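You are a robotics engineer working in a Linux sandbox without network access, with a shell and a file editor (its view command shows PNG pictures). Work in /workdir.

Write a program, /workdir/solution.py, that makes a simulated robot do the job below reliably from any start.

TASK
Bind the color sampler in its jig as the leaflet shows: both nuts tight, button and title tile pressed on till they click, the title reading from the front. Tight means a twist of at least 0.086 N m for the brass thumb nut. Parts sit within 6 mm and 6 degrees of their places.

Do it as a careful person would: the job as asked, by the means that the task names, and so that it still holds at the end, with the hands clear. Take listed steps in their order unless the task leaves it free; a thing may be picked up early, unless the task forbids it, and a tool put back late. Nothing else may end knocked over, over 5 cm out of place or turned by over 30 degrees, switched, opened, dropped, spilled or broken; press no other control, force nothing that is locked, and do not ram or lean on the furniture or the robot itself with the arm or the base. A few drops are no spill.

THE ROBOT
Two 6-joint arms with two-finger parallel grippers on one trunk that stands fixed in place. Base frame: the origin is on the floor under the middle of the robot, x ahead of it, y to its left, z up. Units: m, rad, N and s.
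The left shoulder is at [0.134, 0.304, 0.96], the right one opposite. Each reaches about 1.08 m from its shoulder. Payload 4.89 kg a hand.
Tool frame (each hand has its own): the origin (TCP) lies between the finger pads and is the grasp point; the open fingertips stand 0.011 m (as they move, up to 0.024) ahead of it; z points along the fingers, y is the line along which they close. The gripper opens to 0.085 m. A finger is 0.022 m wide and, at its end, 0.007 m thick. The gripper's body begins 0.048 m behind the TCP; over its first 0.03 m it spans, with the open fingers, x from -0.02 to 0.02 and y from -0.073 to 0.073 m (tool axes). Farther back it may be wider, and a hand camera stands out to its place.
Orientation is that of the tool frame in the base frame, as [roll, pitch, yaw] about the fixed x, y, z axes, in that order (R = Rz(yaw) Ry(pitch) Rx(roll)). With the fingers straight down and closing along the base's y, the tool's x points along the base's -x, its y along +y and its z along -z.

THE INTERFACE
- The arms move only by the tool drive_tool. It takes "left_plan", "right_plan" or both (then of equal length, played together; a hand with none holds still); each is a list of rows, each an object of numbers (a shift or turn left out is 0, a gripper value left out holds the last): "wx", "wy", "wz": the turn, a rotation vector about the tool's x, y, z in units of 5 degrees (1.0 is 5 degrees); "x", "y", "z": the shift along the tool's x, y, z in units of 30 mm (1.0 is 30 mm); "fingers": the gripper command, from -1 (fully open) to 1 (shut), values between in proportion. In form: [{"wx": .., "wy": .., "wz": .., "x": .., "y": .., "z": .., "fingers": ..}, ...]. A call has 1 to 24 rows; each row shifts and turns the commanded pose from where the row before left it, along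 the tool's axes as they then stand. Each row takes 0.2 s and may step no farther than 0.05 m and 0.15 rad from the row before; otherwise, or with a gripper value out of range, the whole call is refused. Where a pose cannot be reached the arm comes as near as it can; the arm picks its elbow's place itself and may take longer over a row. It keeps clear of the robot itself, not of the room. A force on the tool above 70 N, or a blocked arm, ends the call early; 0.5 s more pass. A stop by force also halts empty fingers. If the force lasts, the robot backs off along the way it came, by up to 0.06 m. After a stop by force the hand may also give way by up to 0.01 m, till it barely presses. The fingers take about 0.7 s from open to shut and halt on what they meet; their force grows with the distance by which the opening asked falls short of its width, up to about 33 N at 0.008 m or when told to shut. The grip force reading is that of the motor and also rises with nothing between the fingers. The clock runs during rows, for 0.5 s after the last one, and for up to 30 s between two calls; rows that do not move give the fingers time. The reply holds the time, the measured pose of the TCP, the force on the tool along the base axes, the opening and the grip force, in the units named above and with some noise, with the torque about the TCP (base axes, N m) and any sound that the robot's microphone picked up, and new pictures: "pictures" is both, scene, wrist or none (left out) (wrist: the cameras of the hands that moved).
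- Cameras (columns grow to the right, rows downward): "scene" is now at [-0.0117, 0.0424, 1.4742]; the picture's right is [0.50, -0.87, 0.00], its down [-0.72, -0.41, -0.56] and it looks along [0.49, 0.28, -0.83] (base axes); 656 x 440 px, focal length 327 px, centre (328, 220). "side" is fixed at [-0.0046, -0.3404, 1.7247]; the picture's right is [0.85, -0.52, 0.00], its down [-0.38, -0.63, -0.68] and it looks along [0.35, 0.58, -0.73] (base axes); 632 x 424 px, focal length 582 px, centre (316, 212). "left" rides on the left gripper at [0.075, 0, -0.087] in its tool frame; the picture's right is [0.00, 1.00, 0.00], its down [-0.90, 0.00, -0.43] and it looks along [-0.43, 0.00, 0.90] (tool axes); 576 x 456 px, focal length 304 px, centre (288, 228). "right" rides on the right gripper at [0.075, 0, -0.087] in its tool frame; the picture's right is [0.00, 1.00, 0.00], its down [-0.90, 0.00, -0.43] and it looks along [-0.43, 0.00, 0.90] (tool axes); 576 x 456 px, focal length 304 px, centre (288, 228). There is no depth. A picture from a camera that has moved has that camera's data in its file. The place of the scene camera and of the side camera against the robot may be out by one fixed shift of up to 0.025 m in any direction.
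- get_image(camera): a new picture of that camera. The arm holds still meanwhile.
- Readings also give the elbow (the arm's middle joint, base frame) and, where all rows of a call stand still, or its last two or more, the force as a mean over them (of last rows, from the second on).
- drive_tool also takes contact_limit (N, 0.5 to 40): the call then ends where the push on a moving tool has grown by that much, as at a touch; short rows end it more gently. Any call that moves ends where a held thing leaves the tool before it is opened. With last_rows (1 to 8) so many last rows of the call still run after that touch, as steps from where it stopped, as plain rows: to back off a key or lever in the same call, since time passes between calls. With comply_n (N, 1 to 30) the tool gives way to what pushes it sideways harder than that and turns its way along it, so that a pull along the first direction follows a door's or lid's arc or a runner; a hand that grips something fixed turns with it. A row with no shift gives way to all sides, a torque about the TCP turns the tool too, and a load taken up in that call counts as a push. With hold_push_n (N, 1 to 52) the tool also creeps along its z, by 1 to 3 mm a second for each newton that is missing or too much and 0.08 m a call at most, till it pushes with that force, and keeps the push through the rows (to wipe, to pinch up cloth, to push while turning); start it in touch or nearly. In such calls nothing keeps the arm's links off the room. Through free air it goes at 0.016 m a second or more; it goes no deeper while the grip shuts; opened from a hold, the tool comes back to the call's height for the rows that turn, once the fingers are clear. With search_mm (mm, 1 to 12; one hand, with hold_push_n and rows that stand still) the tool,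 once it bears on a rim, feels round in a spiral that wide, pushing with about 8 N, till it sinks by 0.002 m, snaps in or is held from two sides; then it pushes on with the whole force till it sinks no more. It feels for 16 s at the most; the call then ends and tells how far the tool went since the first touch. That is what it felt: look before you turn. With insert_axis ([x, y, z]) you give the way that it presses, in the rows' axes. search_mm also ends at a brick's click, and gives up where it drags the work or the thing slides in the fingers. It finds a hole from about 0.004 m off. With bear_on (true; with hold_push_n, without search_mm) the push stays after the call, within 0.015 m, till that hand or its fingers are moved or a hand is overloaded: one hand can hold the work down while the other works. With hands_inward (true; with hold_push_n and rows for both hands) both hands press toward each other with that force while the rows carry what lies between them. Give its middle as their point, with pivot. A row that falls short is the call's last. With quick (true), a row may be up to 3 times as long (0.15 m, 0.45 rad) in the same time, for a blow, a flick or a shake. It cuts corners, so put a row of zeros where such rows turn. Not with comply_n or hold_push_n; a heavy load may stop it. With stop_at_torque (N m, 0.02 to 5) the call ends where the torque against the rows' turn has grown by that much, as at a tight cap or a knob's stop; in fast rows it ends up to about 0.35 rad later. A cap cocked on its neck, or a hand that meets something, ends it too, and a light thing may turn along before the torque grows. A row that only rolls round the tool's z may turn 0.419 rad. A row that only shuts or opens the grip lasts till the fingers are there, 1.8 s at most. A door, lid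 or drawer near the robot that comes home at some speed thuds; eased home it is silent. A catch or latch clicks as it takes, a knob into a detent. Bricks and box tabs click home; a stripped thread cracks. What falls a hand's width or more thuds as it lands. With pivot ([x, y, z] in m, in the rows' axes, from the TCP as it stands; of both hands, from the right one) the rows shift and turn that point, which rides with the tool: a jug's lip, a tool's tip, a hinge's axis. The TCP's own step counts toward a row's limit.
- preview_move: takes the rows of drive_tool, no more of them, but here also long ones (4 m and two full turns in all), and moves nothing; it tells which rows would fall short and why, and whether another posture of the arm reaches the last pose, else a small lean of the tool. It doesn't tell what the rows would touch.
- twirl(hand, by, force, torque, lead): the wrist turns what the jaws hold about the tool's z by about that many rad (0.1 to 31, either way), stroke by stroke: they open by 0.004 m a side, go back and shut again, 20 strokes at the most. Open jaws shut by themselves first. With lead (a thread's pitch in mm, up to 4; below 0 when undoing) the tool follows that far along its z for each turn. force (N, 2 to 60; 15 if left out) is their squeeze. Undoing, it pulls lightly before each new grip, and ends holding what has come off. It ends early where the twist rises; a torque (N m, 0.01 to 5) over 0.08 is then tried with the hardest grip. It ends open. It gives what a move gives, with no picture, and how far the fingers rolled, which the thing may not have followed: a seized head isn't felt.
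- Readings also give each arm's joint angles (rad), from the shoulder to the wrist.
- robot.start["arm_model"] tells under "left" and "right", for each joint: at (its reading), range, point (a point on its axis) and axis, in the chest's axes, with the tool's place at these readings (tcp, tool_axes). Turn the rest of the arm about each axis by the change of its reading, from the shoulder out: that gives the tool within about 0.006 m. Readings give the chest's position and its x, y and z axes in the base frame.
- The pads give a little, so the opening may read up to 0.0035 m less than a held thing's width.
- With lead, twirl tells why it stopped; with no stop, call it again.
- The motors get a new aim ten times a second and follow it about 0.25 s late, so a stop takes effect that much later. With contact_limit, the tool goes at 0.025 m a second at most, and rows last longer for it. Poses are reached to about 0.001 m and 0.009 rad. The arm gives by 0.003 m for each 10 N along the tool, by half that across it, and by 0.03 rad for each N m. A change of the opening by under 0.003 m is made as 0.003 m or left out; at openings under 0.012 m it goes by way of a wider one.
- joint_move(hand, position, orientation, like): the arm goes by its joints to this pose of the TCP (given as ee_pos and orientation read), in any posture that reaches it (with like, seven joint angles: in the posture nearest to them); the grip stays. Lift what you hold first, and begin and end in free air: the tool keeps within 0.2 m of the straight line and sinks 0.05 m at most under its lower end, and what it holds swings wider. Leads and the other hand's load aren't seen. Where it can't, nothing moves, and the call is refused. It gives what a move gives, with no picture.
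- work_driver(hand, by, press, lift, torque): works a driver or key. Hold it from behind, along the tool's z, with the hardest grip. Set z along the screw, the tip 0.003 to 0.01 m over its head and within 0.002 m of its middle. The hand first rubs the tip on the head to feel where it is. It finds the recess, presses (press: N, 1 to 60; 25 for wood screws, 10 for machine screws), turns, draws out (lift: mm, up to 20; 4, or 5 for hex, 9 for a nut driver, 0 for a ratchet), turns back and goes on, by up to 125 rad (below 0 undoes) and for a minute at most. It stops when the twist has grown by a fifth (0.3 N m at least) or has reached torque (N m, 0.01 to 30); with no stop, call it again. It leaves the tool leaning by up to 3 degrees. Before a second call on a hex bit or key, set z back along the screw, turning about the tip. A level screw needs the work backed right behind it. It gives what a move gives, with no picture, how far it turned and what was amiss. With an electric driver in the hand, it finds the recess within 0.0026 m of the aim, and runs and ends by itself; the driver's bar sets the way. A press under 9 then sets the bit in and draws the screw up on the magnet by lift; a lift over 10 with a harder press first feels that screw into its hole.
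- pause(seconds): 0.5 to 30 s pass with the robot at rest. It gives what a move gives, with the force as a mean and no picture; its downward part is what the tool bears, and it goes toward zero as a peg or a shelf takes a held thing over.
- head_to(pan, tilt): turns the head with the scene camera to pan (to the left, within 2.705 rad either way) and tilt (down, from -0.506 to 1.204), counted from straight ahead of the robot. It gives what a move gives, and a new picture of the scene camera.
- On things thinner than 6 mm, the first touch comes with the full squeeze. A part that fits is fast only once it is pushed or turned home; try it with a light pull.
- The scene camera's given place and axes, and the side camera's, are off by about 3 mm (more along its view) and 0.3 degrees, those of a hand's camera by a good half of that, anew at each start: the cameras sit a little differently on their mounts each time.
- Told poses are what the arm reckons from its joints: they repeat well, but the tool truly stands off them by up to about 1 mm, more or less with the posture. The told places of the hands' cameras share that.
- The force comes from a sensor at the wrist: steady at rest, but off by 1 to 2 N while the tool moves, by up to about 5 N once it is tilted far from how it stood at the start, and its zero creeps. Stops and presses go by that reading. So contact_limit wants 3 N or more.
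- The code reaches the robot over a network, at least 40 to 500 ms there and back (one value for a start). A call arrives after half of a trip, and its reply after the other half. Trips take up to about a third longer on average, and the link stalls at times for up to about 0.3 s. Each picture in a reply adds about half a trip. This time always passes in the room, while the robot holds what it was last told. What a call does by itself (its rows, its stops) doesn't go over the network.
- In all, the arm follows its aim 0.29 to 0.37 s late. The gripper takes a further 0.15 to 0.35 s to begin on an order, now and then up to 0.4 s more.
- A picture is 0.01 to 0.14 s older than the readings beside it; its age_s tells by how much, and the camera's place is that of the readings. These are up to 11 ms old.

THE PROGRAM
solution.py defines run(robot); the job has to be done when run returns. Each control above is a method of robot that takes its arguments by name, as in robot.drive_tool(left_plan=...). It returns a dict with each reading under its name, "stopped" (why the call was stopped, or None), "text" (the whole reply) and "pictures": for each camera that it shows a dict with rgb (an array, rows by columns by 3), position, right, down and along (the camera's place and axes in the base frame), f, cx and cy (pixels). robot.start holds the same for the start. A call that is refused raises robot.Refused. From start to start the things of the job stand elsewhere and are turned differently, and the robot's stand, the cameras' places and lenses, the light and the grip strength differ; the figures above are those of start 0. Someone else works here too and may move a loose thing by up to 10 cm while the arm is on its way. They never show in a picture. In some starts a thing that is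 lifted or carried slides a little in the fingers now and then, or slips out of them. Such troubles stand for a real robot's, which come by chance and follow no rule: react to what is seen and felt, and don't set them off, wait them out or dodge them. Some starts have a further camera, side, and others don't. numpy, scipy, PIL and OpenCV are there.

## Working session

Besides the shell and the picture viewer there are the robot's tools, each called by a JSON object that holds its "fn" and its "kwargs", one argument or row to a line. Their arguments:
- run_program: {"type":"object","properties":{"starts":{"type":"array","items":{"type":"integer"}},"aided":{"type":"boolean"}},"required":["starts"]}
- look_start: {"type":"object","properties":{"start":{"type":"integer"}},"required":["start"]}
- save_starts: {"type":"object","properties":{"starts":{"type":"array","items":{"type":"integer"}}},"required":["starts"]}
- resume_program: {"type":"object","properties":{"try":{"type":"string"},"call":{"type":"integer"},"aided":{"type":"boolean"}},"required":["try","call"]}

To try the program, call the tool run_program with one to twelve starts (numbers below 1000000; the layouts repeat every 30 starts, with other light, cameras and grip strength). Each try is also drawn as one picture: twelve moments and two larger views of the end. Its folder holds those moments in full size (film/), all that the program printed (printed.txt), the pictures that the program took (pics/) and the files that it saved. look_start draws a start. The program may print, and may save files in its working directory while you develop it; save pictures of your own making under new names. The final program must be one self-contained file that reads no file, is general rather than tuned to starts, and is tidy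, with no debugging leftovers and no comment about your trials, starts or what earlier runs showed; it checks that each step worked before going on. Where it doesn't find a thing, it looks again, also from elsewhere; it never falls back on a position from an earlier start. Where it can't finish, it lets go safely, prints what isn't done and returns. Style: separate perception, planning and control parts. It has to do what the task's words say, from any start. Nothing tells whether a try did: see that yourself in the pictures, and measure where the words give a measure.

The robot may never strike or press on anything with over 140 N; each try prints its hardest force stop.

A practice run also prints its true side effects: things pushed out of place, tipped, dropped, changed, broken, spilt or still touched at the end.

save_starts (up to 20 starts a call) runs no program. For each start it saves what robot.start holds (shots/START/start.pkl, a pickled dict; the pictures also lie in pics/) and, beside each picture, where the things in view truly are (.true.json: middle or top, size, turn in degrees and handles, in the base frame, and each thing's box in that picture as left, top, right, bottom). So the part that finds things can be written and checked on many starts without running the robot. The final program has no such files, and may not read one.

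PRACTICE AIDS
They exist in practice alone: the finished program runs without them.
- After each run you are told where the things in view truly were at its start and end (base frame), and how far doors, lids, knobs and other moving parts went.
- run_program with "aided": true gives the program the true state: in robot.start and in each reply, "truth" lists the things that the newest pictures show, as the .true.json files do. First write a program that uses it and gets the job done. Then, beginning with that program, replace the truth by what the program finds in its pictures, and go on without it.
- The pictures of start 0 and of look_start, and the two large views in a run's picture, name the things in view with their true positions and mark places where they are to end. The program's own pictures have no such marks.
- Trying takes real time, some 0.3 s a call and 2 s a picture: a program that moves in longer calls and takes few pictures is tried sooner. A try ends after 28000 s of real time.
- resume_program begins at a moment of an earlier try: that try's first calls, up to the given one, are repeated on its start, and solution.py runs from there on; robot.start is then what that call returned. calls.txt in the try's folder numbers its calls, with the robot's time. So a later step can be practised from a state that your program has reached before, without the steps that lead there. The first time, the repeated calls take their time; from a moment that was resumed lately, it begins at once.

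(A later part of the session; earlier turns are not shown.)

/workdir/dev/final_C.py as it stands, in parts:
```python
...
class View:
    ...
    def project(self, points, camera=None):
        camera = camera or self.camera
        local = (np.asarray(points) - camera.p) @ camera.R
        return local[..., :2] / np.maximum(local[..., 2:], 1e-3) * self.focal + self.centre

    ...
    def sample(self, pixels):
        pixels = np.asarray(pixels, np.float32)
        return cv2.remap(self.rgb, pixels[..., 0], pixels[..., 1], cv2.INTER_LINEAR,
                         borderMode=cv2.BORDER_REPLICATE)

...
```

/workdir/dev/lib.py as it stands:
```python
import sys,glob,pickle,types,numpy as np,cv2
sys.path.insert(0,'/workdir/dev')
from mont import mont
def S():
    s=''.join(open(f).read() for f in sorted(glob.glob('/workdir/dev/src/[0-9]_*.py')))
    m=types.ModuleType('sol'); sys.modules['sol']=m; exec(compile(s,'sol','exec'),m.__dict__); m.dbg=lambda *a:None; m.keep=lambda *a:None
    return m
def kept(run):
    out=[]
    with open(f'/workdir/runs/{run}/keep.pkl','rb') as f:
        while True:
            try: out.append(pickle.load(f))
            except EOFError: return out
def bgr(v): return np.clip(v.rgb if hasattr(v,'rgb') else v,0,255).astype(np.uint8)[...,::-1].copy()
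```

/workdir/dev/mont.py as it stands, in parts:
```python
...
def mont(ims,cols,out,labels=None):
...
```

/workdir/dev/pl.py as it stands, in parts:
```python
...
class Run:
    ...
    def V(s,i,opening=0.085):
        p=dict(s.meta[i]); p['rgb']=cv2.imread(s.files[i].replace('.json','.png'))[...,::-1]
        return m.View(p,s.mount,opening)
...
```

{"fn": "run_program", "kwargs": {
  "starts": [213,218,221,223,225,228,229,241,257,266,280,294]
}}

```text
start 213: the program ran to its end; ended at 1336 s after 547 calls; force stops 0; side effects: none; picture: runs/039_start213/film.png
truly, at the start (base frame, m): blue painted leaf middle [0.468, 0.608, 0.757], turned -82.0 degrees; cream spacer strip middle [0.36, 0.424, 0.755], turned -94.0 degrees; green painted leaf middle [0.348, 0.012, 0.757], turned -87.0 degrees; cream spacer strip middle [0.36, 0.37, 0.755], turned -90.0 degrees; yellow painted leaf middle [0.353, 0.595, 0.757], turned -81.0 degrees; cream spacer strip middle [0.356, 0.325, 0.755], turned -87.0 degrees; orange painted leaf middle [0.433, 0.011, 0.757], turned -89.0 degrees; cream spacer strip middle [0.36, 0.26, 0.755], turned -90.0 degrees; red painted leaf middle [0.569, 0.617, 0.757], turned -93.0 degrees; cream spacer strip middle [0.36, 0.205, 0.755], turned -90.0 degrees; black front cover middle [0.545, 0.03, 0.758], turned -90.0 degrees; brass thumb nut middle [0.563, 0.481, 0.745], turned -79.0 degrees; brass thumb nut middle [0.495, 0.462, 0.745], turned -105.0 degrees; title tile middle [0.41, 0.138, 0.744], turned -52.0 degrees; teal button middle [0.421, 0.239, 0.745], turned -62.0 degrees; green sample album middle [0.539, -0.329, 1.122], turned -90.0 degrees
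truly, at the end (base frame, m): blue painted leaf middle [0.49, 0.315, 0.756], turned -90.0 degrees; cream spacer strip middle [0.49, 0.383, 0.781], turned -90.0 degrees; green painted leaf middle [0.49, 0.315, 0.762], turned -90.0 degrees; cream spacer strip middle [0.491, 0.383, 0.763], turned -90.0 degrees; yellow painted leaf middle [0.49, 0.315, 0.768], turned -90.0 degrees; cream spacer strip middle [0.49, 0.383, 0.769], turned -90.0 degrees; orange painted leaf middle [0.491, 0.315, 0.774], turned -90.0 degrees; cream spacer strip middle [0.49, 0.383, 0.757], turned -90.0 degrees; red painted leaf middle [0.49, 0.315, 0.78], turned -90.0 degrees; cream spacer strip middle [0.49, 0.383, 0.775], turned -90.0 degrees; black front cover middle [0.49, 0.315, 0.787], turned -90.0 degrees; brass thumb nut middle [0.509, 0.383, 0.792], turned -163.0 degrees; brass thumb nut middle [0.471, 0.383, 0.792], turned -163.0 degrees; title tile middle [0.49, 0.315, 0.791], turned -90.0 degrees; teal button middle [0.49, 0.257, 0.792], turned -152.0 degrees; green sample album middle [0.539, -0.329, 1.122], turned -90.0 degrees
Trying to press on the title tile: the title tile is no longer where it was.
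The sampler is bound.

start 218: the program ran to its end; ended at 1415 s after 562 calls; force stops 0; side effects: none; picture: runs/039_start218/film.png
truly, at the start (base frame, m): blue painted leaf middle [0.455, 0.603, 0.757], turned -84.0 degrees; cream spacer strip middle [0.36, 0.425, 0.755], turned -90.0 degrees; green painted leaf middle [0.346, 0.043, 0.757], turned -84.0 degrees; cream spacer strip middle [0.358, 0.378, 0.755], turned -84.0 degrees; yellow painted leaf middle [0.359, 0.619, 0.757], turned -95.0 degrees; cream spacer strip middle [0.366, 0.327, 0.755], turned -87.0 degrees; orange painted leaf middle [0.45, 0.017, 0.757], turned -88.0 degrees; cream spacer strip middle [0.36, 0.255, 0.755], turned -98.0 degrees; red painted leaf middle [0.545, 0.6, 0.757], turned -90.0 degrees; cream spacer strip middle [0.364, 0.198, 0.755], turned -94.0 degrees; black front cover middle [0.552, 0.031, 0.758], turned -89.0 degrees; brass thumb nut middle [0.437, 0.475, 0.745], turned -117.0 degrees; brass thumb nut middle [0.568, 0.478, 0.745], turned -67.0 degrees; title tile middle [0.444, 0.166, 0.744], turned -75.0 degrees; teal button middle [0.502, 0.181, 0.745], turned -175.0 degrees; black sample album middle [0.535, -0.373, 1.088], turned -90.0 degrees
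truly, at the end (base frame, m): blue painted leaf middle [0.49, 0.314, 0.756], turned -90.0 degrees; cream spacer strip middle [0.49, 0.383, 0.775], turned -90.0 degrees; green painted leaf middle [0.49, 0.315, 0.762], turned -90.0 degrees; cream spacer strip middle [0.49, 0.383, 0.769], turned -90.0 degrees; yellow painted leaf middle [0.49, 0.314, 0.768], turned -90.0 degrees; cream spacer strip middle [0.49, 0.382, 0.757], turned -90.0 degrees; orange painted leaf middle [0.49, 0.315, 0.774], turned -90.0 degrees; cream spacer strip middle [0.49, 0.383, 0.763], turned -90.0 degrees; red painted leaf middle [0.49, 0.314, 0.78], turned -90.0 degrees; cream spacer strip middle [0.49, 0.382, 0.781], turned -90.0 degrees; black front cover middle [0.489, 0.314, 0.787], turned -90.0 degrees; brass thumb nut middle [0.471, 0.383, 0.792], turned -157.0 degrees; brass thumb nut middle [0.509, 0.383, 0.792], turned -162.0 degrees; title tile middle [0.489, 0.314, 0.791], turned -91.0 degrees; teal button middle [0.489, 0.256, 0.792], turned -175.0 degrees; black sample album middle [0.535, -0.373, 1.088], turned -90.0 degrees
Trying to screw on the first nut: the nut is no longer where it was.
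The sampler is bound.

start 221: the program ran to its end; ended at 1366 s after 551 calls; force stops 0; side effects: none; picture: runs/039_start221/film.png
truly, at the start (base frame, m): blue painted leaf middle [0.458, 0.538, 0.757], turned -91.0 degrees; cream spacer strip middle [0.362, 0.389, 0.755], turned -83.0 degrees; green painted leaf middle [0.333, -0.003, 0.757], turned -85.0 degrees; cream spacer strip middle [0.365, 0.342, 0.755], turned -95.0 degrees; yellow painted leaf middle [0.351, 0.549, 0.757], turned -96.0 degrees; cream spacer strip middle [0.367, 0.29, 0.755], turned -91.0 degrees; orange painted leaf middle [0.426, -0.008, 0.757], turned -88.0 degrees; cream spacer strip middle [0.362, 0.228, 0.755], turned -102.0 degrees; red painted leaf middle [0.542, 0.555, 0.757], turned -90.0 degrees; cream spacer strip middle [0.36, 0.155, 0.755], turned -90.0 degrees; black front cover middle [0.545, -0.02, 0.758], turned -90.0 degrees; brass thumb nut middle [0.578, 0.41, 0.745], turned -95.0 degrees; brass thumb nut middle [0.565, 0.448, 0.745], turned 125.0 degrees; title tile middle [0.494, 0.121, 0.744], turned -90.0 degrees; teal button middle [0.559, 0.131, 0.745], turned 83.0 degrees; black sample album middle [0.535, -0.423, 1.088], turned -90.0 degrees
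truly, at the end (base frame, m): blue painted leaf middle [0.49, 0.264, 0.756], turned -90.0 degrees; cream spacer strip middle [0.49, 0.332, 0.769], turned -90.0 degrees; green painted leaf middle [0.49, 0.265, 0.762], turned -90.0 degrees; cream spacer strip middle [0.49, 0.332, 0.775], turned -90.0 degrees; yellow painted leaf middle [0.49, 0.264, 0.768], turned -90.0 degrees; cream spacer strip middle [0.491, 0.332, 0.757], turned -90.0 degrees; orange painted leaf middle [0.491, 0.264, 0.774], turned -90.0 degrees; cream spacer strip middle [0.491, 0.332, 0.763], turned -90.0 degrees; red painted leaf middle [0.49, 0.264, 0.78], turned -90.0 degrees; cream spacer strip middle [0.49, 0.332, 0.781], turned -90.0 degrees; black front cover middle [0.49, 0.265, 0.787], turned -90.0 degrees; brass thumb nut middle [0.471, 0.333, 0.792], turned 135.0 degrees; brass thumb nut middle [0.509, 0.333, 0.792], turned 37.0 degrees; title tile middle [0.49, 0.265, 0.791], turned -90.0 degrees; teal button middle [0.49, 0.207, 0.792], turned 83.0 degrees; black sample album middle [0.535, -0.423, 1.088], turned -90.0 degrees
The sampler is bound.

start 223: the program ran to its end; ended at 1502 s after 580 calls; force stops 0; side effects: none; picture: runs/039_start223/film.png
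truly, at the start (base frame, m): blue painted leaf middle [0.448, 0.608, 0.757], turned -92.0 degrees; cream spacer strip middle [0.36, 0.425, 0.755], turned -90.0 degrees; green painted leaf middle [0.353, 0.007, 0.757], turned -84.0 degrees; cream spacer strip middle [0.356, 0.362, 0.755], turned -87.0 degrees; yellow painted leaf middle [0.33, 0.588, 0.757], turned -84.0 degrees; cream spacer strip middle [0.36, 0.315, 0.755], turned -90.0 degrees; orange painted leaf middle [0.466, 0.02, 0.757], turned -89.0 degrees; cream spacer strip middle [0.358, 0.261, 0.755], turned -85.0 degrees; red painted leaf middle [0.544, 0.587, 0.757], turned -96.0 degrees; cream spacer strip middle [0.36, 0.205, 0.755], turned -90.0 degrees; black front cover middle [0.545, 0.03, 0.758], turned -90.0 degrees; brass thumb nut middle [0.465, 0.471, 0.745], turned 105.0 degrees; brass thumb nut middle [0.575, 0.42, 0.745], turned -70.0 degrees; title tile middle [0.433, 0.146, 0.744], turned -94.0 degrees; teal button middle [0.487, 0.192, 0.745], turned -113.0 degrees; black sample album middle [0.535, -0.373, 1.088], turned -90.0 degrees
truly, at the end (base frame, m): blue painted leaf middle [0.49, 0.315, 0.756], turned -90.0 degrees; cream spacer strip middle [0.491, 0.383, 0.763], turned -90.0 degrees; green painted leaf middle [0.49, 0.314, 0.762], turned -90.0 degrees; cream spacer strip middle [0.49, 0.382, 0.775], turned -90.0 degrees; yellow painted leaf middle [0.491, 0.315, 0.768], turned -90.0 degrees; cream spacer strip middle [0.49, 0.382, 0.781], turned -90.0 degrees; orange painted leaf middle [0.49, 0.314, 0.774], turned -90.0 degrees; cream spacer strip middle [0.49, 0.383, 0.757], turned -90.0 degrees; red painted leaf middle [0.49, 0.314, 0.78], turned -90.0 degrees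; cream spacer strip middle [0.49, 0.382, 0.769], turned -90.0 degrees; black front cover middle [0.49, 0.314, 0.787], turned -90.0 degrees; brass thumb nut middle [0.471, 0.383, 0.792], turned 46.0 degrees; brass thumb nut middle [0.509, 0.383, 0.792], turned 177.0 degrees; title tile middle [0.49, 0.314, 0.791], turned -89.0 degrees; teal button middle [0.491, 0.256, 0.792], turned -113.0 degrees; black sample album middle [0.535, -0.373, 1.088], turned -90.0 degrees
Trying to screw on the first nut: the nut is no longer where it was.
The sampler is bound.

start 225: the program ran to its end; ended at 1476 s after 531 calls; force stops 0; side effects: none; picture: runs/039_start225/film.png
truly, at the start (base frame, m): blue painted leaf middle [0.445, 0.589, 0.757], turned -91.0 degrees; cream spacer strip middle [0.36, 0.425, 0.755], turned -90.0 degrees; green painted leaf middle [0.358, 0.018, 0.757], turned -82.0 degrees; cream spacer strip middle [0.358, 0.356, 0.755], turned -90.0 degrees; yellow painted leaf middle [0.35, 0.609, 0.757], turned -81.0 degrees; cream spacer strip middle [0.36, 0.315, 0.755], turned -90.0 degrees; orange painted leaf middle [0.453, 0.019, 0.757], turned -96.0 degrees; cream spacer strip middle [0.357, 0.263, 0.755], turned -82.0 degrees; red painted leaf middle [0.556, 0.592, 0.757], turned -90.0 degrees; cream spacer strip middle [0.36, 0.205, 0.755], turned -90.0 degrees; black front cover middle [0.545, 0.03, 0.758], turned -90.0 degrees; brass thumb nut middle [0.562, 0.36, 0.745], turned -67.0 degrees; brass thumb nut middle [0.478, 0.466, 0.745], turned -67.0 degrees; title tile middle [0.463, 0.162, 0.744], turned -65.0 degrees; teal button middle [0.418, 0.255, 0.745], turned -85.0 degrees; green sample album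 middle [0.539, -0.329, 1.122], turned -90.0 degrees
truly, at the end (base frame, m): blue painted leaf middle [0.49, 0.314, 0.756], turned -90.0 degrees; cream spacer strip middle [0.49, 0.382, 0.769], turned -90.0 degrees; green painted leaf middle [0.49, 0.314, 0.762], turned -90.0 degrees; cream spacer strip middle [0.491, 0.382, 0.763], turned -90.0 degrees; yellow painted leaf middle [0.49, 0.314, 0.768], turned -90.0 degrees; cream spacer strip middle [0.491, 0.382, 0.775], turned -90.0 degrees; orange painted leaf middle [0.49, 0.315, 0.774], turned -90.0 degrees; cream spacer strip middle [0.491, 0.383, 0.757], turned -90.0 degrees; red painted leaf middle [0.49, 0.314, 0.78], turned -90.0 degrees; cream spacer strip middle [0.49, 0.382, 0.781], turned -89.0 degrees; black front cover middle [0.491, 0.315, 0.787], turned -90.0 degrees; brass thumb nut middle [0.471, 0.383, 0.792], turned -177.0 degrees; brass thumb nut middle [0.509, 0.383, 0.792], turned -99.0 degrees; title tile middle [0.491, 0.315, 0.791], turned -90.0 degrees; teal button middle [0.491, 0.257, 0.792], turned -159.0 degrees; green sample album middle [0.539, -0.329, 1.122], turned -90.0 degrees
The sampler is bound.

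start 228: the program ran to its end; ended at 1327 s after 536 calls; force stops 0; side effects: none; picture: runs/039_start228/film.png
truly, at the start (base frame, m): blue painted leaf middle [0.458, 0.609, 0.757], turned -92.0 degrees; cream spacer strip middle [0.36, 0.425, 0.755], turned -90.0 degrees; green painted leaf middle [0.332, 0.036, 0.757], turned -97.0 degrees; cream spacer strip middle [0.357, 0.374, 0.755], turned -93.0 degrees; yellow painted leaf middle [0.352, 0.607, 0.757], turned -99.0 degrees; cream spacer strip middle [0.363, 0.301, 0.755], turned -86.0 degrees; orange painted leaf middle [0.424, 0.023, 0.757], turned -90.0 degrees; cream spacer strip middle [0.36, 0.26, 0.755], turned -90.0 degrees; red painted leaf middle [0.546, 0.593, 0.757], turned -88.0 degrees; cream spacer strip middle [0.361, 0.197, 0.755], turned -77.0 degrees; black front cover middle [0.545, 0.03, 0.758], turned -90.0 degrees; brass thumb nut middle [0.506, 0.438, 0.745], turned -17.0 degrees; brass thumb nut middle [0.413, 0.414, 0.745], turned -85.0 degrees; title tile middle [0.469, 0.151, 0.744], turned -108.0 degrees; teal button middle [0.555, 0.245, 0.745], turned -98.0 degrees; green sample album middle [0.539, -0.329, 1.122], turned -90.0 degrees
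truly, at the end (base frame, m): blue painted leaf middle [0.49, 0.315, 0.756], turned -90.0 degrees; cream spacer strip middle [0.491, 0.382, 0.775], turned -90.0 degrees; green painted leaf middle [0.491, 0.315, 0.762], turned -90.0 degrees; cream spacer strip middle [0.49, 0.382, 0.769], turned -90.0 degrees; yellow painted leaf middle [0.49, 0.314, 0.768], turned -90.0 degrees; cream spacer strip middle [0.49, 0.382, 0.763], turned -90.0 degrees; orange painted leaf middle [0.49, 0.314, 0.774], turned -90.0 degrees; cream spacer strip middle [0.491, 0.382, 0.757], turned -90.0 degrees; red painted leaf middle [0.49, 0.315, 0.78], turned -90.0 degrees; cream spacer strip middle [0.49, 0.383, 0.781], turned -90.0 degrees; black front cover middle [0.49, 0.315, 0.787], turned -90.0 degrees; brass thumb nut middle [0.471, 0.383, 0.792], turned -64.0 degrees; brass thumb nut middle [0.509, 0.383, 0.792], turned -135.0 degrees; title tile middle [0.49, 0.315, 0.791], turned -90.0 degrees; teal button middle [0.491, 0.257, 0.792], turned 173.0 degrees; green sample album middle [0.539, -0.329, 1.122], turned -90.0 degrees
The sampler is bound.

start 229: the program ran to its end; ended at 1431 s after 577 calls; force stops 0; side effects: none; picture: runs/039_start229/film.png
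truly, at the start (base frame, m): blue painted leaf middle [0.453, 0.698, 0.757], turned -89.0 degrees; cream spacer strip middle [0.36, 0.525, 0.755], turned -90.0 degrees; green painted leaf middle [0.35, 0.133, 0.757], turned -79.0 degrees; cream spacer strip middle [0.36, 0.47, 0.755], turned -90.0 degrees; yellow painted leaf middle [0.351, 0.702, 0.757], turned -93.0 degrees; cream spacer strip middle [0.358, 0.417, 0.755], turned -87.0 degrees; orange painted leaf middle [0.456, 0.122, 0.757], turned -89.0 degrees; cream spacer strip middle [0.362, 0.355, 0.755], turned -88.0 degrees; red painted leaf middle [0.545, 0.7, 0.757], turned -90.0 degrees; cream spacer strip middle [0.36, 0.305, 0.755], turned -90.0 degrees; black front cover middle [0.545, 0.13, 0.758], turned -90.0 degrees; brass thumb nut middle [0.549, 0.518, 0.745], turned -93.0 degrees; brass thumb nut middle [0.468, 0.592, 0.745], turned -85.0 degrees; title tile middle [0.443, 0.28, 0.744], turned -98.0 degrees; teal button middle [0.552, 0.289, 0.745], turned -136.0 degrees; black sample album middle [0.527, -0.153, 1.083], turned -90.0 degrees
truly, at the end (base frame, m): blue painted leaf middle [0.491, 0.416, 0.756], turned -90.0 degrees; cream spacer strip middle [0.49, 0.483, 0.781], turned -89.0 degrees; green painted leaf middle [0.491, 0.415, 0.762], turned -90.0 degrees; cream spacer strip middle [0.491, 0.483, 0.763], turned -90.0 degrees; yellow painted leaf middle [0.491, 0.416, 0.768], turned -90.0 degrees; cream spacer strip middle [0.49, 0.483, 0.775], turned -90.0 degrees; orange painted leaf middle [0.491, 0.416, 0.774], turned -90.0 degrees; cream spacer strip middle [0.49, 0.484, 0.757], turned -90.0 degrees; red painted leaf middle [0.491, 0.415, 0.78], turned -90.0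 degrees; cream spacer strip middle [0.49, 0.483, 0.769], turned -90.0 degrees; black front cover middle [0.491, 0.416, 0.787], turned -89.0 degrees; brass thumb nut middle [0.471, 0.483, 0.792], turned 106.0 degrees; brass thumb nut middle [0.509, 0.483, 0.792], turned -129.0 degrees; title tile middle [0.491, 0.416, 0.791], turned -89.0 degrees; teal button middle [0.492, 0.358, 0.792], turned 174.0 degrees; black sample album middle [0.527, -0.153, 1.083], turned -90.0 degrees
Trying to press on the button: the button is no longer where it was.
The sampler is bound.

start 241: the program ran to its end; ended at 1425 s after 549 calls; force stops 0; side effects: none; picture: runs/039_start241/film.png
truly, at the start (base frame, m): blue painted leaf middle [0.458, 0.6, 0.757], turned -93.0 degrees; cream spacer strip middle [0.361, 0.438, 0.755], turned -86.0 degrees; green painted leaf middle [0.351, 0.039, 0.757], turned -94.0 degrees; cream spacer strip middle [0.361, 0.36, 0.755], turned -91.0 degrees; yellow painted leaf middle [0.356, 0.593, 0.757], turned -94.0 degrees; cream spacer strip middle [0.359, 0.316, 0.755], turned -88.0 degrees; orange painted leaf middle [0.451, 0.033, 0.757], turned -96.0 degrees; cream spacer strip middle [0.358, 0.26, 0.755], turned -94.0 degrees; red painted leaf middle [0.545, 0.6, 0.757], turned -90.0 degrees; cream spacer strip middle [0.357, 0.194, 0.755], turned -89.0 degrees; black front cover middle [0.545, 0.03, 0.758], turned -90.0 degrees; brass thumb nut middle [0.505, 0.433, 0.745], turned -86.0 degrees; brass thumb nut middle [0.422, 0.415, 0.745], turned -63.0 degrees; title tile middle [0.43, 0.156, 0.744], turned -84.0 degrees; teal button middle [0.424, 0.229, 0.745], turned -123.0 degrees; green sample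 album middle [0.539, -0.329, 1.122], turned -90.0 degrees
truly, at the end (base frame, m): blue painted leaf middle [0.49, 0.315, 0.756], turned -90.0 degrees; cream spacer strip middle [0.491, 0.382, 0.775], turned -90.0 degrees; green painted leaf middle [0.49, 0.314, 0.762], turned -90.0 degrees; cream spacer strip middle [0.49, 0.383, 0.757], turned -90.0 degrees; yellow painted leaf middle [0.49, 0.314, 0.768], turned -90.0 degrees; cream spacer strip middle [0.49, 0.382, 0.769], turned -90.0 degrees; orange painted leaf middle [0.49, 0.314, 0.774], turned -90.0 degrees; cream spacer strip middle [0.49, 0.382, 0.763], turned -90.0 degrees; red painted leaf middle [0.49, 0.314, 0.78], turned -90.0 degrees; cream spacer strip middle [0.49, 0.382, 0.781], turned -90.0 degrees; black front cover middle [0.49, 0.314, 0.787], turned -90.0 degrees; brass thumb nut middle [0.509, 0.383, 0.792], turned -116.0 degrees; brass thumb nut middle [0.471, 0.383, 0.792], turned -176.0 degrees; title tile middle [0.49, 0.314, 0.791], turned -90.0 degrees; teal button middle [0.49, 0.256, 0.792], turned 148.0 degrees; green sample album middle [0.539, -0.329, 1.122], turned -90.0 degrees
Trying to stack the front cover: the front cover slipped out of the fingers.
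The sampler is bound.

start 257: the program ran to its end; ended at 1436 s after 571 calls; force stops 0; side effects: none; picture: runs/039_start257/film.png
truly, at the start (base frame, m): blue painted leaf middle [0.463, 0.553, 0.757], turned -90.0 degrees; cream spacer strip middle [0.355, 0.376, 0.755], turned -94.0 degrees; green painted leaf middle [0.323, 0.0, 0.756], turned -90.0 degrees; cream spacer strip middle [0.361, 0.314, 0.755], turned -101.0 degrees; yellow painted leaf middle [0.337, 0.563, 0.757], turned -79.0 degrees; cream spacer strip middle [0.36, 0.265, 0.755], turned -90.0 degrees; orange painted leaf middle [0.444, -0.031, 0.757], turned -103.0 degrees; cream spacer strip middle [0.356, 0.203, 0.755], turned -90.0 degrees; red painted leaf middle [0.559, 0.56, 0.757], turned -89.0 degrees; cream spacer strip middle [0.36, 0.155, 0.755], turned -90.0 degrees; black front cover middle [0.545, -0.02, 0.758], turned -90.0 degrees; brass thumb nut middle [0.411, 0.445, 0.745], turned -146.0 degrees; brass thumb nut middle [0.565, 0.372, 0.745], turned -86.0 degrees; title tile middle [0.441, 0.123, 0.744], turned -90.0 degrees; teal button middle [0.547, 0.102, 0.745], turned -101.0 degrees; black sample album middle [0.535, -0.423, 1.088], turned -90.0 degrees
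truly, at the end (base frame, m): blue painted leaf middle [0.49, 0.264, 0.756], turned -90.0 degrees; cream spacer strip middle [0.49, 0.332, 0.781], turned -90.0 degrees; green painted leaf middle [0.49, 0.264, 0.762], turned -90.0 degrees; cream spacer strip middle [0.49, 0.332, 0.763], turned -90.0 degrees; yellow painted leaf middle [0.49, 0.264, 0.768], turned -90.0 degrees; cream spacer strip middle [0.491, 0.332, 0.757], turned -90.0 degrees; orange painted leaf middle [0.49, 0.264, 0.774], turned -90.0 degrees; cream spacer strip middle [0.49, 0.332, 0.769], turned -90.0 degrees; red painted leaf middle [0.49, 0.265, 0.78], turned -90.0 degrees; cream spacer strip middle [0.49, 0.332, 0.775], turned -90.0 degrees; black front cover middle [0.49, 0.264, 0.787], turned -90.0 degrees; brass thumb nut middle [0.509, 0.333, 0.792], turned 169.0 degrees; brass thumb nut middle [0.471, 0.333, 0.792], turned 107.0 degrees; title tile middle [0.49, 0.264, 0.791], turned -90.0 degrees; teal button middle [0.489, 0.206, 0.792], turned -101.0 degrees; black sample album middle [0.535, -0.423, 1.088], turned -90.0 degrees
The sampler is bound.

start 266: the program ran to its end; ended at 1543 s after 554 calls; force stops 0; side effects: none; picture: runs/039_start266/film.png
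truly, at the start (base frame, m): blue painted leaf middle [0.478, 0.611, 0.757], turned -96.0 degrees; cream spacer strip middle [0.36, 0.425, 0.755], turned -90.0 degrees; green painted leaf middle [0.343, 0.039, 0.757], turned -99.0 degrees; cream spacer strip middle [0.358, 0.365, 0.755], turned -100.0 degrees; yellow painted leaf middle [0.356, 0.583, 0.757], turned -89.0 degrees; cream spacer strip middle [0.36, 0.315, 0.755], turned -90.0 degrees; orange painted leaf middle [0.452, 0.034, 0.757], turned -86.0 degrees; cream spacer strip middle [0.362, 0.254, 0.755], turned -86.0 degrees; red painted leaf middle [0.581, 0.623, 0.757], turned -85.0 degrees; cream spacer strip middle [0.366, 0.199, 0.755], turned -89.0 degrees; black front cover middle [0.545, 0.03, 0.758], turned -90.0 degrees; brass thumb nut middle [0.417, 0.445, 0.745], turned -109.0 degrees; brass thumb nut middle [0.556, 0.503, 0.745], turned -55.0 degrees; title tile middle [0.446, 0.164, 0.744], turned -90.0 degrees; teal button middle [0.525, 0.14, 0.745], turned 76.0 degrees; black sample album middle [0.535, -0.373, 1.088], turned -90.0 degrees
truly, at the end (base frame, m): blue painted leaf middle [0.489, 0.315, 0.756], turned -90.0 degrees; cream spacer strip middle [0.49, 0.382, 0.775], turned -90.0 degrees; green painted leaf middle [0.49, 0.314, 0.762], turned -91.0 degrees; cream spacer strip middle [0.491, 0.383, 0.763], turned -91.0 degrees; yellow painted leaf middle [0.49, 0.315, 0.768], turned -90.0 degrees; cream spacer strip middle [0.49, 0.383, 0.757], turned -90.0 degrees; orange painted leaf middle [0.49, 0.314, 0.774], turned -90.0 degrees; cream spacer strip middle [0.49, 0.382, 0.769], turned -90.0 degrees; red painted leaf middle [0.49, 0.315, 0.78], turned -90.0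 degrees; cream spacer strip middle [0.49, 0.383, 0.781], turned -90.0 degrees; black front cover middle [0.49, 0.315, 0.787], turned -90.0 degrees; brass thumb nut middle [0.471, 0.383, 0.792], turned -153.0 degrees; brass thumb nut middle [0.509, 0.383, 0.792], turned -95.0 degrees; title tile middle [0.49, 0.315, 0.791], turned -90.0 degrees; teal button middle [0.49, 0.257, 0.792], turned 76.0 degrees; black sample album middle [0.535, -0.373, 1.088], turned -90.0 degrees
The sampler is bound.

start 280: the program ran to its end; ended at 1568 s after 684 calls; force stops 0; side effects: none; picture: runs/039_start280/film.png
truly, at the start (base frame, m): blue painted leaf middle [0.477, 0.602, 0.757], turned -83.0 degrees; cream spacer strip middle [0.359, 0.434, 0.755], turned -93.0 degrees; green painted leaf middle [0.332, 0.012, 0.757], turned -84.0 degrees; cream spacer strip middle [0.358, 0.367, 0.755], turned -89.0 degrees; yellow painted leaf middle [0.352, 0.603, 0.757], turned -85.0 degrees; cream spacer strip middle [0.362, 0.326, 0.755], turned -87.0 degrees; orange painted leaf middle [0.434, 0.013, 0.757], turned -91.0 degrees; cream spacer strip middle [0.367, 0.251, 0.755], turned -92.0 degrees; red painted leaf middle [0.602, 0.63, 0.754], turned -72.0 degrees; cream spacer strip middle [0.36, 0.205, 0.755], turned -90.0 degrees; black front cover middle [0.545, 0.03, 0.758], turned -90.0 degrees; brass thumb nut middle [0.389, 0.474, 0.745], turned -109.0 degrees; brass thumb nut middle [0.419, 0.433, 0.745], turned -85.0 degrees; title tile middle [0.407, 0.144, 0.744], turned -60.0 degrees; teal button middle [0.473, 0.145, 0.745], turned -84.0 degrees; black sample album middle [0.535, -0.373, 1.088], turned -90.0 degrees
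truly, at the end (base frame, m): blue painted leaf middle [0.49, 0.315, 0.756], turned -91.0 degrees; cream spacer strip middle [0.49, 0.382, 0.781], turned -90.0 degrees; green painted leaf middle [0.49, 0.314, 0.762], turned -90.0 degrees; cream spacer strip middle [0.49, 0.383, 0.769], turned -90.0 degrees; yellow painted leaf middle [0.49, 0.314, 0.768], turned -90.0 degrees; cream spacer strip middle [0.49, 0.382, 0.763], turned -90.0 degrees; orange painted leaf middle [0.49, 0.314, 0.774], turned -90.0 degrees; cream spacer strip middle [0.491, 0.383, 0.757], turned -91.0 degrees; red painted leaf middle [0.49, 0.314, 0.78], turned -90.0 degrees; cream spacer strip middle [0.49, 0.383, 0.775], turned -90.0 degrees; black front cover middle [0.49, 0.314, 0.787], turned -90.0 degrees; brass thumb nut middle [0.509, 0.383, 0.792], turned -150.0 degrees; brass thumb nut middle [0.471, 0.383, 0.792], turned -160.0 degrees; title tile middle [0.49, 0.314, 0.791], turned -89.0 degrees; teal button middle [0.491, 0.256, 0.792], turned -83.0 degrees; black sample album middle [0.535, -0.373, 1.088], turned -90.0 degrees
Trying to stack the red leaf: the fingers missed the red leaf.
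Trying to screw on the second nut: the nut slipped out of the fingers.
Trying to press on the title tile: the title tile slipped out of the fingers.
Trying to press on the title tile: the fingers missed the title tile.
The sampler is bound.

start 294: the program ran to its end; ended at 1363 s after 549 calls; force stops 0; side effects: none; picture: runs/039_start294/film.png
truly, at the start (base frame, m): blue painted leaf middle [0.417, 0.649, 0.757], turned -86.0 degrees; cream spacer strip middle [0.36, 0.479, 0.755], turned -107.0 degrees; green painted leaf middle [0.353, 0.093, 0.757], turned -101.0 degrees; cream spacer strip middle [0.361, 0.422, 0.755], turned -81.0 degrees; yellow painted leaf middle [0.331, 0.648, 0.757], turned -93.0 degrees; cream spacer strip middle [0.362, 0.371, 0.755], turned -78.0 degrees; orange painted leaf middle [0.464, 0.066, 0.757], turned -84.0 degrees; cream spacer strip middle [0.362, 0.305, 0.755], turned -91.0 degrees; red painted leaf middle [0.558, 0.645, 0.757], turned -90.0 degrees; cream spacer strip middle [0.364, 0.246, 0.755], turned -83.0 degrees; black front cover middle [0.545, 0.08, 0.758], turned -90.0 degrees; brass thumb nut middle [0.392, 0.523, 0.745], turned -102.0 degrees; brass thumb nut middle [0.498, 0.519, 0.745], turned -82.0 degrees; title tile middle [0.447, 0.197, 0.744], turned -155.0 degrees; teal button middle [0.506, 0.214, 0.745], turned -117.0 degrees; green sample album middle [0.539, -0.279, 1.122], turned -90.0 degrees
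truly, at the end (base frame, m): blue painted leaf middle [0.49, 0.365, 0.756], turned -90.0 degrees; cream spacer strip middle [0.49, 0.433, 0.781], turned -89.0 degrees; green painted leaf middle [0.49, 0.365, 0.762], turned -90.0 degrees; cream spacer strip middle [0.49, 0.433, 0.769], turned -90.0 degrees; yellow painted leaf middle [0.491, 0.365, 0.768], turned -90.0 degrees; cream spacer strip middle [0.49, 0.433, 0.757], turned -90.0 degrees; orange painted leaf middle [0.491, 0.365, 0.774], turned -90.0 degrees; cream spacer strip middle [0.49, 0.433, 0.763], turned -90.0 degrees; red painted leaf middle [0.491, 0.365, 0.78], turned -89.0 degrees; cream spacer strip middle [0.491, 0.433, 0.775], turned -90.0 degrees; black front cover middle [0.491, 0.365, 0.787], turned -89.0 degrees; brass thumb nut middle [0.471, 0.433, 0.792], turned -135.0 degrees; brass thumb nut middle [0.509, 0.433, 0.792], turned -117.0 degrees; title tile middle [0.491, 0.365, 0.791], turned -90.0 degrees; teal button middle [0.492, 0.307, 0.792], turned -116.0 degrees; black back cover middle [0.49, 0.365, 0.772], turned -90.0 degrees
The sampler is bound.
```

```bash
cd /workdir/dev; cat > ta.py <<'EOF'
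from pl import *
import os
ims=[];labs=[]
for name in sorted(d for d in os.listdir('../runs') if d[:3]=='039'):
    r=Run(name); v=r.V(len(r.meta)-1)
    # the cover's plane as seen from the robot's side: ahead is up, left is left
    x,y=np.meshgrid(np.arange(.045,-.045,-.00035),np.arange(.095,-.095,-.00035),indexing='ij')
    pts=np.dstack([x+r.jig.p[0],y+r.jig.p[1],np.full_like(x,.795)])
    ims.append(bgr(v.sample(v.project(pts)))); labs.append(name[9:])
mont(ims,3,'/workdir/dev/o.png',labs)
EOF
python3 ta.py; cd ../runs; tail -3 039_start280/calls.txt | cut -c1-200; for d in 039_*; do echo "$d twirls $(grep -c twirl $d/calls.txt) $(grep -o 'rose to the torque[^;]*' $d/calls.txt | wc -l)"; done; cmp ../solution.py ../dev/final_C.py && cmp ../solution.py 039_start280/solution.py && echo same
```

```text
682 1563.7 s drive_tool
683 1563.8 s get_image
684 1568.1 s drive_tool
039_start213 twirls 7 0
039_start218 twirls 7 0
039_start221 twirls 7 0
039_start223 twirls 7 0
039_start225 twirls 7 0
039_start228 twirls 7 0
039_start229 twirls 7 0
039_start241 twirls 7 0
039_start257 twirls 7 0
039_start266 twirls 7 0
039_start280 twirls 7 0
039_start294 twirls 7 0
same
```

View /workdir/dev/o.png

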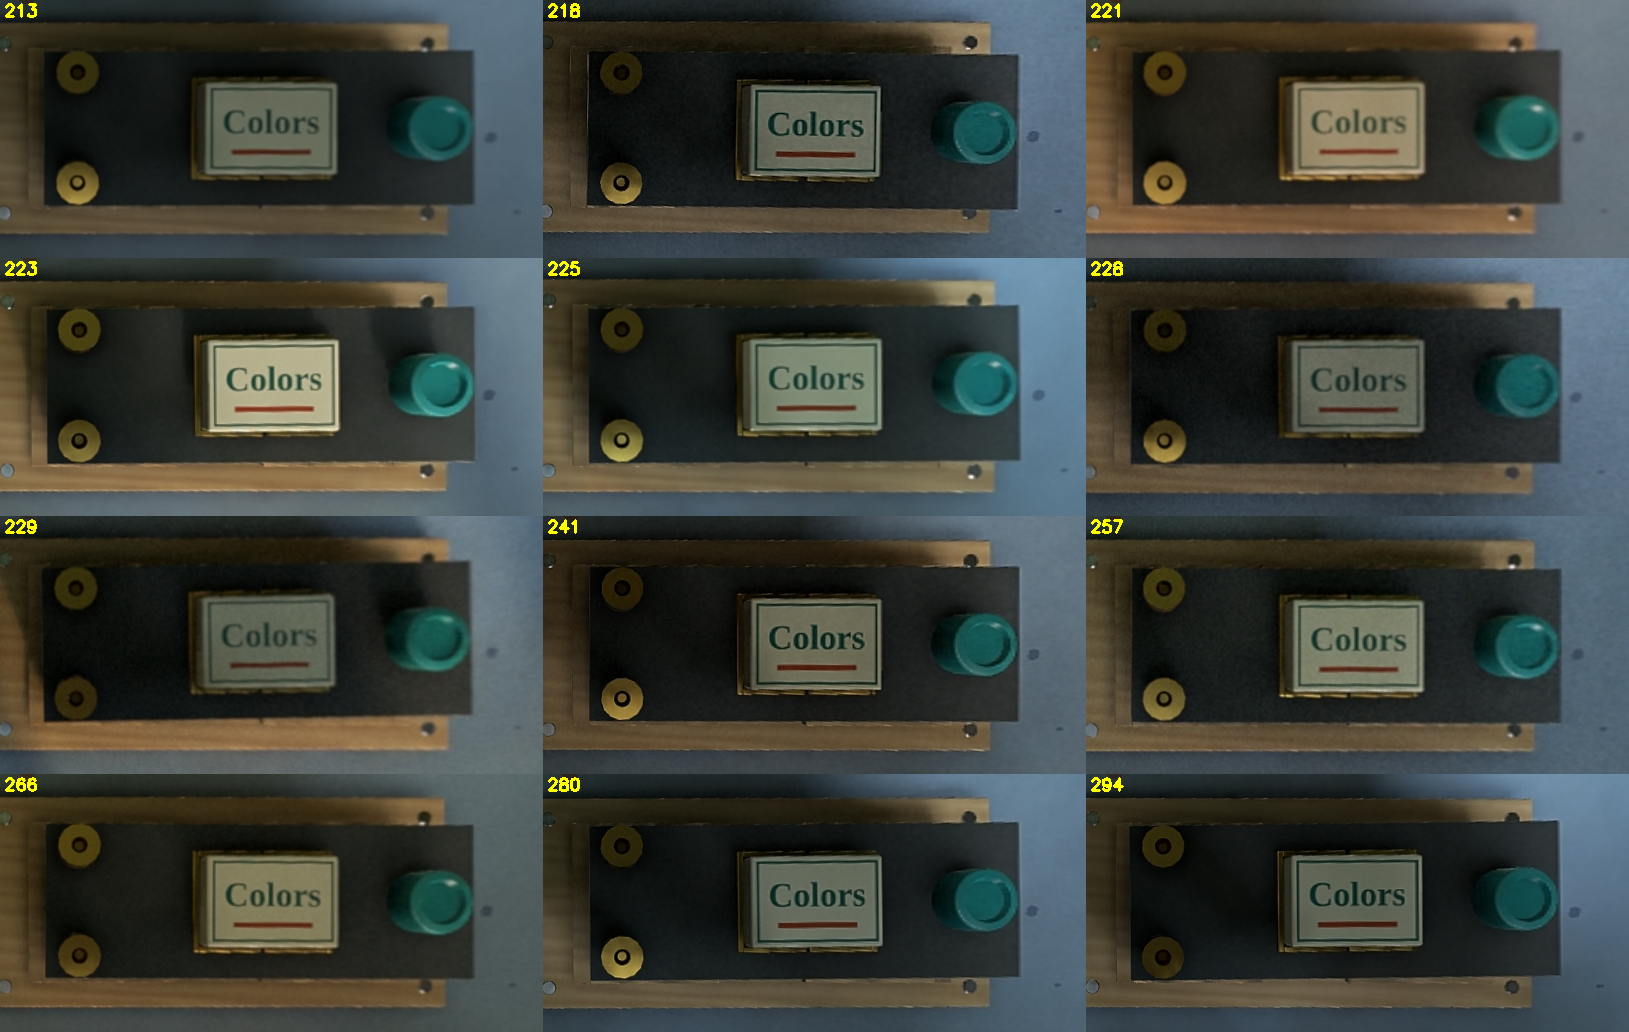

